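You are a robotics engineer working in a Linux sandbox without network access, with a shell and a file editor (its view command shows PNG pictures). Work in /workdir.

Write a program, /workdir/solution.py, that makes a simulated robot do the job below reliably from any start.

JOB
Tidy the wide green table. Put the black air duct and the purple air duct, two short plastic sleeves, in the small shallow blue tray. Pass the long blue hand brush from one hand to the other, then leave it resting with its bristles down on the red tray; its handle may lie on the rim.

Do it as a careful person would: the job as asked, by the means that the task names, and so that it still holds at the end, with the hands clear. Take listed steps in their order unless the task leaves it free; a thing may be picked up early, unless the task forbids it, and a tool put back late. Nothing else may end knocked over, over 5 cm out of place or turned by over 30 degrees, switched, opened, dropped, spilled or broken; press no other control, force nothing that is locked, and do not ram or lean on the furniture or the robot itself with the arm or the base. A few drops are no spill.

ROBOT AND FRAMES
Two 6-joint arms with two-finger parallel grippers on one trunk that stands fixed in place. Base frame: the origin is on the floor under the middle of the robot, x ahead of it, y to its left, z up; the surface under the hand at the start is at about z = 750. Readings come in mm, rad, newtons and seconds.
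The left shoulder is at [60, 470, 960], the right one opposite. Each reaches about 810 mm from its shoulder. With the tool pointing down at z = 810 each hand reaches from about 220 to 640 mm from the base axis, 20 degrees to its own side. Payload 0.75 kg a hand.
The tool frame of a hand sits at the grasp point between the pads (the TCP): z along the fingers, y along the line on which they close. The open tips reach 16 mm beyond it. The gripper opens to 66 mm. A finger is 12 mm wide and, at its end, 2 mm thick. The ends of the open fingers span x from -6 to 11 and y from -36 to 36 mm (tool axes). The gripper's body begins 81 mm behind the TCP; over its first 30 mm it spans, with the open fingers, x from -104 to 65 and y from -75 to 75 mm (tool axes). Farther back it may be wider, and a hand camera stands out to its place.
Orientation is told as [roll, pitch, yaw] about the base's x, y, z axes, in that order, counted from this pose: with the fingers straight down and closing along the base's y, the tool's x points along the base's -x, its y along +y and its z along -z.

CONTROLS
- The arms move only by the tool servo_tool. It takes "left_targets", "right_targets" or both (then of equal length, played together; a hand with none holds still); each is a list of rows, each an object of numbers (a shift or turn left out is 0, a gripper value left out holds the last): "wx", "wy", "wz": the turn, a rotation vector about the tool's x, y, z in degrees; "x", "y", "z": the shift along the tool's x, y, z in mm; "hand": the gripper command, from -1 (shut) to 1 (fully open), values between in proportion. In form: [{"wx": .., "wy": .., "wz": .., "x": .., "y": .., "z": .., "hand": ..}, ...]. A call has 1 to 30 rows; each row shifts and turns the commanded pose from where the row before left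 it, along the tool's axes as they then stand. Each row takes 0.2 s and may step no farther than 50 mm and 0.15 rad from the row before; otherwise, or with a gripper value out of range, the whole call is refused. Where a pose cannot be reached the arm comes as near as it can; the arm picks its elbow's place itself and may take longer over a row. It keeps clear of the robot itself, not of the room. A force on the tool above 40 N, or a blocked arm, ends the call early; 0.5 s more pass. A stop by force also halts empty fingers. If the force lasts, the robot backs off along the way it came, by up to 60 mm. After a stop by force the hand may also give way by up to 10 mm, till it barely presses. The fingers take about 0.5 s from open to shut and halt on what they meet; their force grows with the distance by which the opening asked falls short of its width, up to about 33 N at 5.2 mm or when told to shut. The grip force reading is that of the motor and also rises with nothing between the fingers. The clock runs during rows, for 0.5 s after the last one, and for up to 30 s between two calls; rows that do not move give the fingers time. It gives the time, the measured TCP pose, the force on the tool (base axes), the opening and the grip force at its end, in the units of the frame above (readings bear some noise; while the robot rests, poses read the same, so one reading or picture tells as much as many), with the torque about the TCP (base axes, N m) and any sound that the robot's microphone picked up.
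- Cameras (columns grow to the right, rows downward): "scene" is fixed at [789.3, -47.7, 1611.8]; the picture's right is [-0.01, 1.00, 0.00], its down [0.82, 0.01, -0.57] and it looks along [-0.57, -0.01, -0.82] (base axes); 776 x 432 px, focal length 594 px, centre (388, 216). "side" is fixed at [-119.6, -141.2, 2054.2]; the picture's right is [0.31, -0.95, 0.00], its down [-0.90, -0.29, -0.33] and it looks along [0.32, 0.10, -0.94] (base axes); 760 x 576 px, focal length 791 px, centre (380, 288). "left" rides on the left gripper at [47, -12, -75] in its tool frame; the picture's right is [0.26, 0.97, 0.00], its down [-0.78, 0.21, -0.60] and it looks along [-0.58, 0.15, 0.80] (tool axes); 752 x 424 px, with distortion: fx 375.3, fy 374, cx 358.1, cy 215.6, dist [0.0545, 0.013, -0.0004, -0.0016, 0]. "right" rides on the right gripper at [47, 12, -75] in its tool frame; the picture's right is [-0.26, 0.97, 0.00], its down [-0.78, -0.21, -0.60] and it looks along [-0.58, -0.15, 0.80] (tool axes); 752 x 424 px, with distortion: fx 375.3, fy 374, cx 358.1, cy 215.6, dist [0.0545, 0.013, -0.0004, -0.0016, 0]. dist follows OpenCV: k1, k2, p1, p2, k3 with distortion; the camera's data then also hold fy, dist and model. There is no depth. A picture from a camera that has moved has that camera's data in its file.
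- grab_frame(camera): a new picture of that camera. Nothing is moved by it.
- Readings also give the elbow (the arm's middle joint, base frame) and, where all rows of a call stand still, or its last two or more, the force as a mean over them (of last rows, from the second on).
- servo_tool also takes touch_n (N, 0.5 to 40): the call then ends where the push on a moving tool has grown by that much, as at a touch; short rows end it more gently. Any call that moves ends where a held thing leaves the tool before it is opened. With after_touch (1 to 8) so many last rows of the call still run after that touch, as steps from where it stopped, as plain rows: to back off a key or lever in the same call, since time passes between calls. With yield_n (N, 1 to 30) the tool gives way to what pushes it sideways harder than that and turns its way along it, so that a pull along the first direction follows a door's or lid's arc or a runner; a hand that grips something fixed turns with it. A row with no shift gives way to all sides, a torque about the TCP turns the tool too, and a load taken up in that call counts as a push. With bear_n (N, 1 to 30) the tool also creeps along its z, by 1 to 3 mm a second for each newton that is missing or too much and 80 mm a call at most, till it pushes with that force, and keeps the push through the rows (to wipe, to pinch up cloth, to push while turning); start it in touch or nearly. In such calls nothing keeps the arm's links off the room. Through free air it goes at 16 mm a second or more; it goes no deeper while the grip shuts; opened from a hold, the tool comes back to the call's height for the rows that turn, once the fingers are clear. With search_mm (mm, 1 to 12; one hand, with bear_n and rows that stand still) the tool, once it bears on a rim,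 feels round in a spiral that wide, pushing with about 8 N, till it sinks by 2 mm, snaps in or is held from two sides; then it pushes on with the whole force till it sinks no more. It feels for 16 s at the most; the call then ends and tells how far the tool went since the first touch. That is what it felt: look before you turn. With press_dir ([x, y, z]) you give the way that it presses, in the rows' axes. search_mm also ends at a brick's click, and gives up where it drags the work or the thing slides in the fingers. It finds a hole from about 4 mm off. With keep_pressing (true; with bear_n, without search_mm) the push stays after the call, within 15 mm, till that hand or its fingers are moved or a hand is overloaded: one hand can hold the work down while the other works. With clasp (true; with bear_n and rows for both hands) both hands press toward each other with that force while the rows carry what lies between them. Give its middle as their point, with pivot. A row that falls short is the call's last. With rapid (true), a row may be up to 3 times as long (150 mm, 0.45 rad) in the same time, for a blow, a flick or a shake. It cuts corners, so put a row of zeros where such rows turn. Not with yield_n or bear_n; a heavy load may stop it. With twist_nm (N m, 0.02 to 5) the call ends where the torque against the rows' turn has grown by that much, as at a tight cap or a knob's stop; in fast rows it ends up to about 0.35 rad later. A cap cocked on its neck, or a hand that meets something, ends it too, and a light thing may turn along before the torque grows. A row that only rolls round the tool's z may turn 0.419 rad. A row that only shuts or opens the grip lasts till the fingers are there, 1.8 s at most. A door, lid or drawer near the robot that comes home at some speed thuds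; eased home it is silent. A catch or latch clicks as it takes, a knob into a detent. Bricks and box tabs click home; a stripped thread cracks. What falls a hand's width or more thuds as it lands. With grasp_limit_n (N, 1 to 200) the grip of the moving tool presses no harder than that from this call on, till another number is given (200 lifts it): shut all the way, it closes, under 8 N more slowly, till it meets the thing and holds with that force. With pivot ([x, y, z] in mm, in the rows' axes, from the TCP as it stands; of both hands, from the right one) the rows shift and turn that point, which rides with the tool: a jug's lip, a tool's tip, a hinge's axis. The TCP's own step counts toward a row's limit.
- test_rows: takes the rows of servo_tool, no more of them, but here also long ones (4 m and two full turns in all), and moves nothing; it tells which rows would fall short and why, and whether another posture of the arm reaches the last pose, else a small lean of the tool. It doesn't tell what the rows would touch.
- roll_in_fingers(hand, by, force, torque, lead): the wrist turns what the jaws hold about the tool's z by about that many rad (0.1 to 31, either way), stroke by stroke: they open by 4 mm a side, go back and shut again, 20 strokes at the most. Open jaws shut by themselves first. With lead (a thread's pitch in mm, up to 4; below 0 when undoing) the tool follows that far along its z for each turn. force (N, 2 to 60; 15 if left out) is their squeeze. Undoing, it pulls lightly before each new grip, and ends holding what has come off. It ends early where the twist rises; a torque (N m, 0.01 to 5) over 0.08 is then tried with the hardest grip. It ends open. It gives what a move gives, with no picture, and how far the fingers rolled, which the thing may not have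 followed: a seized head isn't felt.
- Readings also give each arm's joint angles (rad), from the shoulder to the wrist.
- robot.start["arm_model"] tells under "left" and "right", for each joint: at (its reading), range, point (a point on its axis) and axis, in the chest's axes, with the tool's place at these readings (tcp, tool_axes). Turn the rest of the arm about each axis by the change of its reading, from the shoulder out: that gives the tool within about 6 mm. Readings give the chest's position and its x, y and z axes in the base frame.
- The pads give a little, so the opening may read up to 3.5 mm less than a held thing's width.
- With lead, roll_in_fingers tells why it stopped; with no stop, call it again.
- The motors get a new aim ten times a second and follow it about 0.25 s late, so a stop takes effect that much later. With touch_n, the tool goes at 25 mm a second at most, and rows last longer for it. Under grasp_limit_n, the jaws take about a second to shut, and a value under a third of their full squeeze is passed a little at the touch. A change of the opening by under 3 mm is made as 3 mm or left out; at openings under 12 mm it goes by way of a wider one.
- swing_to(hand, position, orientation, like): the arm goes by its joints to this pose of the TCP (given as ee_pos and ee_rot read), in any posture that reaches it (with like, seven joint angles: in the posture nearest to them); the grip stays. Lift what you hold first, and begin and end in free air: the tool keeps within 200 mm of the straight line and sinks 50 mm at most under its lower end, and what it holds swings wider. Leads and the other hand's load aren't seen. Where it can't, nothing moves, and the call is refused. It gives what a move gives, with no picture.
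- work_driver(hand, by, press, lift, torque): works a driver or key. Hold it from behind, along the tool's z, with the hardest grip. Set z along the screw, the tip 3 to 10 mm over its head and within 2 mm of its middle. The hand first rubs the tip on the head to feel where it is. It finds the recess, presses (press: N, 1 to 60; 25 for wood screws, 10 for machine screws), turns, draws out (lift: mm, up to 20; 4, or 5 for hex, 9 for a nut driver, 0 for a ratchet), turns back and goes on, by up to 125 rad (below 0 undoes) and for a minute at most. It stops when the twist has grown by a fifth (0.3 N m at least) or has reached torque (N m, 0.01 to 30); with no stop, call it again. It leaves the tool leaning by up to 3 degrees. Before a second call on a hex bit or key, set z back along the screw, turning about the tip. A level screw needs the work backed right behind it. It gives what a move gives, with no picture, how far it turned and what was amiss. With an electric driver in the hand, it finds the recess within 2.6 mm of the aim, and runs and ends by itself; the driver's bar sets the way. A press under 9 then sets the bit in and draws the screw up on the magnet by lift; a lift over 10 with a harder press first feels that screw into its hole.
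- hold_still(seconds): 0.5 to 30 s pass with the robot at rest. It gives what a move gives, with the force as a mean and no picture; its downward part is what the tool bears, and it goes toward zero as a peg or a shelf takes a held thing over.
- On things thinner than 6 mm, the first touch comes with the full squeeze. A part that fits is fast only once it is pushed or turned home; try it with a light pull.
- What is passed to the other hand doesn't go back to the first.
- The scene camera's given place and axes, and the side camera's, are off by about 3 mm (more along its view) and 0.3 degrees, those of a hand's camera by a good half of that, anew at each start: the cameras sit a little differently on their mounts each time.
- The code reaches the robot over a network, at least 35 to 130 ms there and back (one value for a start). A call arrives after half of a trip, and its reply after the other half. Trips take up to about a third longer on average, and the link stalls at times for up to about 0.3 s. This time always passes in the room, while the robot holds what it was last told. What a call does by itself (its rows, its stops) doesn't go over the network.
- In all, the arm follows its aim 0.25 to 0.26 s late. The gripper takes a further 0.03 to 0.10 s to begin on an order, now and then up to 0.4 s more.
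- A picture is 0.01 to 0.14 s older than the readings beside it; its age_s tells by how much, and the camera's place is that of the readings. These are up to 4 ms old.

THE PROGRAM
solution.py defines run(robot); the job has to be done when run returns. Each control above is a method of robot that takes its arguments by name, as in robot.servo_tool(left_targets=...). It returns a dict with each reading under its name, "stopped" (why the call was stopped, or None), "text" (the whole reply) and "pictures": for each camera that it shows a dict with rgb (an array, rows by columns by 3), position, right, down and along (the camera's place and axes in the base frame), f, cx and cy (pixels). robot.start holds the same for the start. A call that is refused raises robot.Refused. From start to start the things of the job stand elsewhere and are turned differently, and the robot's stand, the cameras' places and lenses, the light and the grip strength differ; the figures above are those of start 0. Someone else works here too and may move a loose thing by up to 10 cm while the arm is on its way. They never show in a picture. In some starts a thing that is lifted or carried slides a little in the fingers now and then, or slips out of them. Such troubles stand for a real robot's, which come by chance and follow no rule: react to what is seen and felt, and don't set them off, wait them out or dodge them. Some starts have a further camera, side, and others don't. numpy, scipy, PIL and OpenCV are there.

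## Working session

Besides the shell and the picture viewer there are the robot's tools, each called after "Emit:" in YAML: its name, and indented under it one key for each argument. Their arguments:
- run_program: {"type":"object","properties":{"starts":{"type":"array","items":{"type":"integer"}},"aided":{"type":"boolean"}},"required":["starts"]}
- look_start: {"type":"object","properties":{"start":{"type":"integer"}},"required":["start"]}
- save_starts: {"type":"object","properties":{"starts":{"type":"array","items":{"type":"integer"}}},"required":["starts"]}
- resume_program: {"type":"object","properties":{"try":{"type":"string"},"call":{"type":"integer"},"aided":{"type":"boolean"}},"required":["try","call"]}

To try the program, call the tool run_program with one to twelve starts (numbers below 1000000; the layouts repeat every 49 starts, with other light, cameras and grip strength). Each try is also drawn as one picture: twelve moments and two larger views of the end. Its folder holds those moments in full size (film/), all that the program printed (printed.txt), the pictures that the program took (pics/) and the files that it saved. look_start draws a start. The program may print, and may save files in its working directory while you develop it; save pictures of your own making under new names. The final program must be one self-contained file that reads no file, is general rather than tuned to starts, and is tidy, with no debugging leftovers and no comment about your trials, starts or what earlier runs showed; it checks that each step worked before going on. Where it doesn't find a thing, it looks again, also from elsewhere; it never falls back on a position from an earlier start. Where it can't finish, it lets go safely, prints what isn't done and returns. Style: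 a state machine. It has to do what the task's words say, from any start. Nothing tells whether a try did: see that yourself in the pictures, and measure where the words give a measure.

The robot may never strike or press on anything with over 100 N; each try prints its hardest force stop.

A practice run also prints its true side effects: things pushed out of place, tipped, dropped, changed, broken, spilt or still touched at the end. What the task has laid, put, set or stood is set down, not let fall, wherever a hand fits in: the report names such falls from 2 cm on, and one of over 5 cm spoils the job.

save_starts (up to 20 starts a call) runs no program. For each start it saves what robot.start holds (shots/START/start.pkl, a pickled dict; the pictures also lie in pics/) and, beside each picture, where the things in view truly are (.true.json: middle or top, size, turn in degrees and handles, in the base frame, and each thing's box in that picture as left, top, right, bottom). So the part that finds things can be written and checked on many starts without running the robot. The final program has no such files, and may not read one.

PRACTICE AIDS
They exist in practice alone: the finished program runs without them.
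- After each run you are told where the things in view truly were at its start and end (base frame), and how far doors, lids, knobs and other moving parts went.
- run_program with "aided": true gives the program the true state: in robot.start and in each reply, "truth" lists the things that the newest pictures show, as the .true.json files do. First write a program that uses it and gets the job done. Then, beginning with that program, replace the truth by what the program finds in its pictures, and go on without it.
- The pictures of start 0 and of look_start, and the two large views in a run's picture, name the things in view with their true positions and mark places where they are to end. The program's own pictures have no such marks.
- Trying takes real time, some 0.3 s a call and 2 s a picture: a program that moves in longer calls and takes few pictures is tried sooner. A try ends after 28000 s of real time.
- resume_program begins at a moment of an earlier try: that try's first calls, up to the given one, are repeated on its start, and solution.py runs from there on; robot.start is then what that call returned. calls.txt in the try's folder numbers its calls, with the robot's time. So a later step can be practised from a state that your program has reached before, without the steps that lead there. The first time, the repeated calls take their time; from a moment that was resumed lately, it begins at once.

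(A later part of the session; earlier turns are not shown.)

Emit:
run_program:
  starts: [32,38,4,22]
  aided: true

```text
start 32: the program ran to its end; ended at 179 s after 121 calls; force stops 0; side effects: none; picture: runs/017_start32/film.png
truly, at the start (base frame, mm): air duct middle [284.0, 70.0, 763.0], turned -14.0 degrees; blue tray middle [323.0, 171.0, 764.0], turned -172.0 degrees; air duct middle [327.0, -65.0, 763.0], turned -118.0 degrees; hand brush middle [212.0, -273.0, 789.0], turned 86.0 degrees; red reject tray middle [375.0, -250.0, 785.0], turned -90.0 degrees; fan power button middle [476.0, 145.0, 773.0], slid to -0.0 (shut 0.0, open 2.0); battery cell middle [495.0, 97.0, 768.0], turned -90.0 degrees; fan housing middle [495.0, 140.0, 774.0], turned -90.0 degrees; fan power button middle [470.0, -115.0, 773.0], slid to -0.0 (shut 0.0, open 2.0); fan housing middle [489.0, -120.0, 774.0], turned -95.0 degrees; trim ring middle [500.0, -358.0, 816.0], turned -90.0 degrees; air duct middle [500.0, -356.0, 799.0], turned -90.0 degrees; impeller middle [500.0, -356.0, 797.0], turned -90.0 degrees; air duct middle [570.0, 100.0, 763.0], turned -90.0 degrees; impeller middle [572.0, 205.0, 789.0], turned -90.0 degrees; motor shaft middle [572.0, -55.0, 780.0], turned to 0.0 degrees (shut 0.0, open 360.0)
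truly, at the end (base frame, mm): air duct middle [356.0, 175.0, 767.0], turned 10.0 degrees; blue tray middle [323.0, 171.0, 764.0], turned -171.0 degrees; air duct middle [291.0, 165.0, 767.0], turned -127.0 degrees; hand brush middle [380.0, -207.0, 803.0], turned -90.0 degrees; red reject tray middle [375.0, -250.0, 785.0], turned -90.0 degrees; trim ring middle [500.0, -358.0, 816.0], turned -90.0 degrees; air duct middle [500.0, -356.0, 799.0], turned -90.0 degrees; impeller middle [500.0, -356.0, 797.0], turned -90.0 degrees; fan power button middle [481.0, -406.0, 773.0], slid to -0.0 (shut 0.0, open 2.0); handle cover middle [500.0, -447.0, 781.0], turned -90.0 degrees; hand fan middle [500.0, -411.0, 774.0], turned -90.0 degrees; motor core middle [500.0, -353.0, 772.0], turned -90.0 degrees; handle cover middle [498.0, 286.0, 760.0], turned -6.0 degrees; handle cover middle [504.0, 288.0, 757.0], turned 7.0 degrees; handle cover middle [498.0, 288.0, 751.0], turned 4.0 degrees; handle cover middle [501.0, 286.0, 754.0], turned -3.0 degrees
truly, parts that move: fan power button slides from 0 (shut) to 2 (open) mm: -0 at the start, -0 to -0 on the way, -0 at the end; motor shaft turns from 0 (shut) to 360 (open) degrees: 0 at the start, 0 to 0 on the way, 0 at the end; cell spring slides from 0 (shut) to 3 (open) mm: 1.3 at the start, 1.3 to 1.3 on the way, 1.3 at the end
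surv appr pick stow veri appr pick appr surv appr pick stow veri appr pick pres(l-113f30F) take lay(r-14r22F) veri chec
The job is done.

start 38: the program ran to its end; ended at 178 s after 119 calls; force stops 0; side effects: none; picture: runs/017_start38/film.png
truly, at the start (base frame, mm): air duct middle [329.0, 4.0, 763.0], turned 129.0 degrees; blue tray middle [399.0, 139.0, 764.0], turned 176.0 degrees; air duct middle [431.0, -17.0, 763.0], turned 41.0 degrees; hand brush middle [339.0, -319.0, 789.0], turned 83.0 degrees; red reject tray middle [475.0, -300.0, 785.0], turned -90.0 degrees; fan power button middle [576.0, 95.0, 773.0], slid to -0.0 (shut 0.0, open 2.0); battery cell middle [595.0, 47.0, 768.0], turned -90.0 degrees; fan housing middle [595.0, 91.0, 774.0], turned -90.0 degrees; trim ring middle [600.0, -408.0, 816.0], turned -90.0 degrees; air duct middle [600.0, -406.0, 799.0], turned -90.0 degrees; impeller middle [600.0, -406.0, 797.0], turned -90.0 degrees; motor lead middle [623.0, 161.0, 789.0]; fan power button middle [581.0, -456.0, 773.0], slid to -0.0 (shut 0.0, open 2.0); cell spring middle [583.0, -246.0, 764.0], slid to -0.0 (shut 0.0, open 3.0); hand fan middle [600.0, -460.0, 774.0], turned -90.0 degrees; fan housing middle [589.0, -170.0, 774.0], turned -95.0 degrees
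truly, at the end (base frame, mm): air duct middle [433.0, 136.0, 767.0], turned 125.0 degrees; blue tray middle [401.0, 139.0, 764.0], turned 176.0 degrees; air duct middle [376.0, 139.0, 767.0], turned 22.0 degrees; hand brush middle [478.0, -255.0, 803.0], turned -90.0 degrees; red reject tray middle [475.0, -300.0, 785.0], turned -90.0 degrees; trim ring middle [600.0, -408.0, 816.0], turned -90.0 degrees; air duct middle [600.0, -406.0, 799.0], turned -90.0 degrees; impeller middle [600.0, -406.0, 797.0], turned -90.0 degrees; fan power button middle [581.0, -456.0, 773.0], slid to -0.0 (shut 0.0, open 2.0); hand fan middle [600.0, -460.0, 774.0], turned -90.0 degrees; handle cover middle [600.0, -497.0, 781.0], turned -90.0 degrees; cell spring middle [583.0, -246.0, 764.0], slid to -0.0 (shut 0.0, open 3.0); handle cover middle [598.0, 236.0, 760.0], turned -6.0 degrees; handle cover middle [598.0, 238.0, 751.0], turned 4.0 degrees; handle cover middle [604.0, 238.0, 757.0], turned 7.0 degrees; handle cover middle [601.0, 236.0, 754.0], turned -3.0 degrees
truly, parts that move: fan power button slides from 0 (shut) to 2 (open) mm: -0 at the start, -0 to -0 on the way, -0 at the end; cell spring slides from 0 (shut) to 3 (open) mm: -0 at the start, -0 to 1.3 on the way, -0 at the end; motor shaft turns from 0 (shut) to 360 (open) degrees: 0 at the start, 0 to 0 on the way, 0 at the end
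surv appr pick stow veri appr pick stow veri appr pick shif(r5r11N) appr pick pres(l-76f50N) take lay(r-14r22F) veri chec
The job is done.

start 4: the program ran to its end; ended at 127 s after 98 calls; force stops 0; side effects: none; picture: runs/017_start4/film.png
truly, at the start (base frame, mm): air duct middle [269.0, 145.0, 763.0], turned 136.0 degrees; blue tray middle [337.0, 260.0, 764.0], turned -171.0 degrees; air duct middle [440.0, 51.0, 763.0], turned 60.0 degrees; hand brush middle [277.0, -348.0, 789.0], turned 87.0 degrees; red reject tray middle [425.0, -250.0, 785.0], turned -90.0 degrees; fan power button middle [526.0, 145.0, 773.0], slid to -0.0 (shut 0.0, open 2.0); fan housing middle [545.0, 141.0, 774.0], turned -90.0 degrees; battery cell middle [545.0, 97.0, 768.0], turned -90.0 degrees; cell spring middle [545.0, 63.0, 763.0], slid to 1.3 (shut 0.0, open 3.0); motor lead middle [573.0, 211.0, 789.0]; fan power button middle [520.0, -114.0, 773.0], slid to -0.0 (shut 0.0, open 2.0); handle cover middle [548.0, 286.0, 760.0], turned -6.0 degrees; fan housing middle [539.0, -120.0, 774.0], turned -95.0 degrees; air duct middle [620.0, 100.0, 763.0], turned -90.0 degrees; impeller middle [622.0, 205.0, 789.0], turned -90.0 degrees; handle cover middle [551.0, 286.0, 754.0], turned -3.0 degrees
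truly, at the end (base frame, mm): air duct middle [369.0, 265.0, 767.0], turned 131.0 degrees; blue tray middle [337.0, 260.0, 764.0], turned -171.0 degrees; air duct middle [305.0, 255.0, 767.0], turned -6.0 degrees; hand brush middle [381.0, -181.0, 805.0], turned -66.0 degrees; red reject tray middle [424.0, -250.0, 785.0], turned -90.0 degrees; trim ring middle [550.0, -358.0, 816.0], turned -90.0 degrees; air duct middle [550.0, -356.0, 799.0], turned -90.0 degrees; fan power button middle [531.0, -406.0, 773.0], slid to -0.0 (shut 0.0, open 2.0); impeller middle [550.0, -356.0, 797.0], turned -90.0 degrees; handle cover middle [550.0, -447.0, 781.0], turned -90.0 degrees; hand fan middle [550.0, -410.0, 774.0], turned -90.0 degrees; handle cover middle [548.0, 286.0, 760.0], turned -6.0 degrees; handle cover middle [554.0, 288.0, 757.0], turned 7.0 degrees; handle cover middle [548.0, 288.0, 751.0], turned 4.0 degrees; handle cover middle [551.0, 286.0, 754.0], turned -3.0 degrees; trim ring middle [645.0, -358.0, 816.0], turned -90.0 degrees
truly, parts that move: fan power button slides from 0 (shut) to 2 (open) mm: -0 at the start, -0 to -0 on the way, -0 at the end; cell spring slides from 0 (shut) to 3 (open) mm: 1.3 at the start, 1.3 to 1.3 on the way, 1.3 at the end; motor shaft turns from 0 (shut) to 360 (open) degrees: 0 at the start, 0 to 0 on the way, 0 at the end
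surv appr pick stow veri appr pick stow veri appr pick pres(r-56f10F) take lay(l55r43N) veri chec
The job is done.

start 22: the program ran to its end; ended at 146 s after 110 calls; force stops 0; side effects: none; picture: runs/017_start22/film.png
truly, at the start (base frame, mm): air duct middle [281.0, 163.0, 763.0], turned -96.0 degrees; blue tray middle [380.0, 180.0, 764.0], turned -90.0 degrees; air duct middle [237.0, -7.0, 763.0], turned 91.0 degrees; hand brush middle [237.0, -374.0, 789.0], turned 98.0 degrees; red reject tray middle [375.0, -250.0, 785.0], turned -90.0 degrees; fan power button middle [476.0, 145.0, 773.0], slid to -0.0 (shut 0.0, open 2.0); battery cell middle [495.0, 97.0, 768.0], turned -90.0 degrees; fan housing middle [495.0, 140.0, 774.0], turned -90.0 degrees; cell spring middle [495.0, 63.0, 763.0], slid to 1.3 (shut 0.0, open 3.0); motor lead middle [524.0, 211.0, 789.0]; air duct middle [570.0, 100.0, 763.0], turned -90.0 degrees; impeller middle [572.0, 205.0, 789.0], turned -90.0 degrees; trim ring middle [500.0, -358.0, 816.0], turned -90.0 degrees; fan housing middle [489.0, -120.0, 774.0], turned -95.0 degrees; handle cover middle [498.0, 286.0, 760.0], turned -6.0 degrees; motor core middle [572.0, 205.0, 764.0], turned -90.0 degrees
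truly, at the end (base frame, mm): air duct middle [381.0, 149.0, 767.0], turned -82.0 degrees; blue tray middle [380.0, 180.0, 764.0], turned -90.0 degrees; air duct middle [378.0, 213.0, 767.0], turned -106.0 degrees; hand brush middle [342.0, -215.0, 801.0], turned -74.0 degrees; red reject tray middle [375.0, -250.0, 785.0], turned -90.0 degrees; trim ring middle [500.0, -358.0, 816.0], turned -90.0 degrees; air duct middle [500.0, -356.0, 799.0], turned -90.0 degrees; impeller middle [500.0, -356.0, 797.0], turned -90.0 degrees; fan power button middle [481.0, -406.0, 773.0], slid to -0.0 (shut 0.0, open 2.0); handle cover middle [500.0, -447.0, 781.0], turned -90.0 degrees; hand fan middle [500.0, -411.0, 774.0], turned -90.0 degrees; motor core middle [500.0, -353.0, 772.0], turned -90.0 degrees; handle cover middle [498.0, 286.0, 760.0], turned -6.0 degrees; trim ring middle [595.0, -358.0, 816.0], turned -90.0 degrees; handle cover middle [504.0, 288.0, 757.0], turned 7.0 degrees; handle cover middle [498.0, 288.0, 751.0], turned 4.0 degrees
truly, parts that move: fan power button slides from 0 (shut) to 2 (open) mm: -0 at the start, -0 to -0 on the way, -0 at the end; cell spring slides from 0 (shut) to 3 (open) mm: 1.3 at the start, -0 to 1.3 on the way, -0 at the end; motor shaft turns from 0 (shut) to 360 (open) degrees: 0 at the start, 0 to 0 on the way, 0 at the end
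surv appr pick stow veri appr pick stow veri appr pick pres(r-36r0N) take lay(l55r43N) veri chec
The job is done.
```

```bash
cd /workdir; for s in 4 22; do echo "--- $s"; sed -n '/== pick brush/,$p' runs/017_start$s/log.txt | grep -E "==|bru|lag" | sed -E 's/(blue|pure|blake)\[[^ ]* ?//g' | cut -c1-150 | head -28; done; echo; sed -n '/== approach purple/,/== stow purple/p' runs/017_start32/log.txt | cut -c1-220
```

```text
--- 4
[ 52  68.5] == pick brush right -56f10F open 55.2 66.0
[ 55  71.5] pic 21  r[278,-291,845]sk[2,-7,-5][-1,-2,1] rede[-1,-8,0]33/36 brue[-2,-8,0]p-0r0(p0t0)64/64
[ 57  73.0] pic 22  r[279,-295,829]sk[2,-6,-5][-1,-2,1] rede[-1,-8,0]31/33 brue[-2,-8,0]p-0r0(p0t0)67/67
[ 59  74.6] pic 23  r[278,-301,804]sk[1,-6,-5][-1,-2,1] rede[-1,-8,0]24/24 brue[-2,-8,0]p-0r0(p0t0)59/59
[ 61  77.4] == choose brush right -56f10F open 55.2 35.4
[ 61  77.4] == present brush right -56f10F open 55.2 35.4
[ 65  88.3] pic 24  r[389,-165,902]sk[1,-6,-5][-1,-2,1] rede[-1,-8,0]5/5? brue[1,-4,3]p-0r1(p-1t1)37/37
[ 67  88.3] pic 25 held brue[-1,-9,3]p-3r1(p-1t1)102/102
[ 67  88.3] == take_over brush right 55r43N open 55.2 35.4
[ 69  93.8] pic 28  l[391,26,957]sk[-6,-11,-5][1,-1,-1] rede[-2,-7,0]112/112 brue[-2,-9,-0]p-1r0(p-1t1)106/106
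[ 72  96.5] pic 29  l[394,-29,936]sk[-6,-11,-4][1,-1,-1] rede[-2,-7,0]73/73 brue[-2,-10,-1]p-1r0(p-1t1)77/77
[ 74  97.8] pic 30  l[390,-41,926]sk[-5,-11,-4][1,-1,-1] rede[-2,-7,0]66/66 brue[-1,-8,-0]p-1r1(p-1t1)78/78
[ 76  99.4] pic 31  l[391,-56,907]sk[-6,-11,-4][1,-1,-1] rede[-2,-7,0]20/20 brue[-2,-7,0]p-1r1(p-1t1)40/46
[ 81 108.8] pic 32  l[390,-57,903]sk[-5,-11,-4][1,-1,-1] rede[-2,-7,0]16/16 brue[-2,-15,-6]p2r1(p-1t1)22/26
[ 83 108.8] pic 33 held brue[-2,-5,-1]p-0r1(p-1t1)103/104
[ 83 108.8] == choose brush left 55r43N open 21.6 57.4
[ 83 108.8] == lay brush left 55r43N open 21.6 57.4
[ 87 112.5] pic 36 held brue[-5,-4,-4]p7r0(p6t6)101/102
[ 88 112.5] pic 39  l[369,-138,941]sk[-4,-12,-2][1,-1,-1] rede[-3,-7,0]25/25 brue[-1,-5,-1]p5r0(p6t6)30/30
[ 93 122.0] == verify brush left 55r43N open 35.4 57.4
[ 95 123.1] pic 40  l[323,-52,908]sk[-4,-13,-2][1,-2,-1] rede[-2,-6,0]83/88 brue[-1,-7,-2]p5r-1(p5t6)135/136
[ 95 123.1] == choose brush left 55r43N open 35.4 57.4
[ 95 123.1] == check brush left 55r43N open 35.4 57.4
[ 98 126.6] pic 41 scene rede[-2,-6,0]129/161 brue[-0,-7,-2]p5r-1(p5t7)0/0? 
[ 98 126.6] pic 42 side rede[-2,-7,0]133/138 brue[-0,-7,-2]p5r-1(p5t7)0/0? 
--- 22
[ 62  87.9] == pick brush right -36r0N open 65.6 66.0
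[ 65  90.7] pic 22  r[228,-335,845]sk[-4,4,-0][1,-2,2] rede[-4,0,0]37/37 brue[-4,1,-0]p0r-0(p0t0)74/75
[ 67  92.0] pic 23  r[229,-338,830]sk[-4,4,-1][1,-1,2] rede[-4,-0,0]38/38 brue[-4,1,-0]p0r-0(p0t0)78/79
[ 69  93.4] pic 24  r[227,-336,803]sk[-5,5,-1][1,-1,2] rede[-5,-0,0]22/23 brue[-4,1,-0]p0r-0(p0t0)75/78
[ 71  95.7] == choose brush right -36r0N open 65.6 35.6
[ 71  95.7] == present brush right -36r0N open 65.6 35.6
[ 75 107.3] pic 25  r[335,-140,902]sk[-5,5,-1][1,-1,2] rede[-4,0,0]6/7? brue[-3,-6,1]p1r0(p1t1)66/66
[ 77 107.3] pic 26 held brue[-4,-2,-1]p1r-0(p1t1)98/98
[ 77 107.3] == take_over brush right 55r43N open 65.6 35.6
[ 79 112.5] pic 29  l[327,42,970]sk[-3,-1,-2][-1,1,3] rede[-4,-1,0]117/119 brue[-5,-4,-3]p-0r-0(p2t1)101/101
[ 82 115.2] pic 30  l[333,-17,941]sk[-2,-0,-1][-1,1,3] rede[-4,-1,0]70/70 brue[-6,-3,-2]p0r-1(p1t1)74/74
[ 84 116.5] pic 31  l[332,-27,929]sk[-2,-0,-0][-1,1,3] rede[-5,-1,0]60/60 brue[-6,-1,-0]p0r-1(p1t1)74/75
[ 86 118.0] pic 32  l[333,-42,913]sk[-2,0,0][-1,1,3] rede[-5,-2,0]21/21 brue[-5,-1,0]p0r-0(p1t1)41/43
[ 93 129.0] pic 33  l[333,-43,910]sk[-2,0,0][-1,1,3] rede[-5,-2,0]18/18 brue[-4,5,-0]p1r-0(p2t2)28/28
[ 95 129.0] pic 34 held brue[-4,2,-0]p2r-0(p2t2)77/80
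[ 95 129.0] == choose brush left 55r43N open 21.6 57.6
[ 95 129.0] == lay brush left 55r43N open 21.6 57.6
[ 99 132.4] pic 37 held brue[-3,5,3]p5r0(p6t6)91/91
[100 132.4] pic 40  l[318,-161,933]sk[-3,-0,0][-1,2,3] rede[-4,-2,0]24/24 brue[-5,5,2]p4r0(p6t6)24/25
[105 140.9] == verify brush left 55r43N open 35.6 57.6
[107 141.9] pic 41  l[300,-88,909]sk[-2,-1,0][-1,2,3] rede[-4,-1,0]75/85 brue[-6,6,-1]p3r0(p4t4)113/119
[107 141.9] == choose brush left 55r43N open 35.6 57.6
[107 141.9] == check brush left 55r43N open 35.6 57.6
[110 145.4] pic 42 scene rede[-4,-1,0]148/164 brue[-6,6,0]p3r0(p4t4)0/0? 
[110 145.4] pic 43 side rede[-4,-1,0]118/122 brue[-6,6,0]p3r0(p4t4)0/0? 

[ 28  36.2] == approach purple duct left l0 open 66.1 66.1
[ 28  36.2] plans left:0.6 l20;
[ 28  36.2] route left room 40 from [359,160,890] to [306,-18,860] 6
[ 30  41.9] pic 12  l[308,-18,863]sk[1,-8,2][-1,-0,1] rede[2,-3,0]100/101 pure[2,-3,-0]43/45
[ 30  41.9] == pick purple duct left l20 open 66.1 66.1
[ 32  43.7] pic 13  l[323,-55,814]sk[1,-8,3][-1,-0,1] rede[3,-3,0]98/98 pure[48,-55,-0]0/42?
[ 33  45.8] == approach purple duct left l20 open 66.1 66.1
[ 33  45.8] plans left:0.7 l20;
[ 33  45.8] route left room 40 from [311,-36,869] to [308,-18,860] 1
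[ 35  46.7] pic 14  l[308,-18,861]sk[1,-8,3][-1,-0,1] rede[2,-3,0]103/105 pure[48,-55,-0]0/46?
[ 35  46.7] == survey purple duct left l20 open 66.1 66.1
[ 37  46.7] pic 15 scene rede[1,-2,0]126/144 blue[1,-3,-0]66/67 brue[-0,1,-0]p-0r-0(p0t0)31/31 pure[4,-6,-0]39/48 blake[1,-2,3]0/0?
[ 37  46.7] pic 16 side rede[0,-3,-0]140/140 blue[3,-3,-0]35/35 brue[-0,-0,0]p-0r-0(p0t0)150/162 pure[3,-3,0]20/23 blake[1,-2,3]0/0?
[ 37  46.7] == choose purple duct left l20 open 66.1 66.1
[ 37  46.7] == approach purple duct left l20 open 66.1 66.1
[ 37  46.7] plans left:0.1 l0;
[ 37  46.7] route left room 40 from [308,-18,861] to [275,-2,873] 3
[ 39  49.9] pic 17  l[276,-3,873]sk[1,-7,0][-1,-1,1] rede[3,-4,0]52/53 pure[3,-4,0]39/39
[ 39  49.9] == pick purple duct left l0 open 66.1 66.1
[ 41  51.5] pic 18  l[286,-19,815]sk[1,-8,0][-1,-0,1] rede[3,-4,0]35/36 pure[3,-4,0]42/42
[ 46  55.7] pic 19  l[285,-19,801]sk[1,-9,0][-1,-1,1] rede[3,-4,0]33/33 pure[3,-4,0]41/42
[ 48  57.5] pic 20  l[284,-16,773]sk[1,-9,0][-1,-0,1] rede[3,-4,0]20/20 pure[3,-4,0]44/44
[ 50  60.6] == choose purple duct left l0 open 48.3 66.1
[ 50  60.6] == stow purple duct left l0 open 48.3 66.1
```

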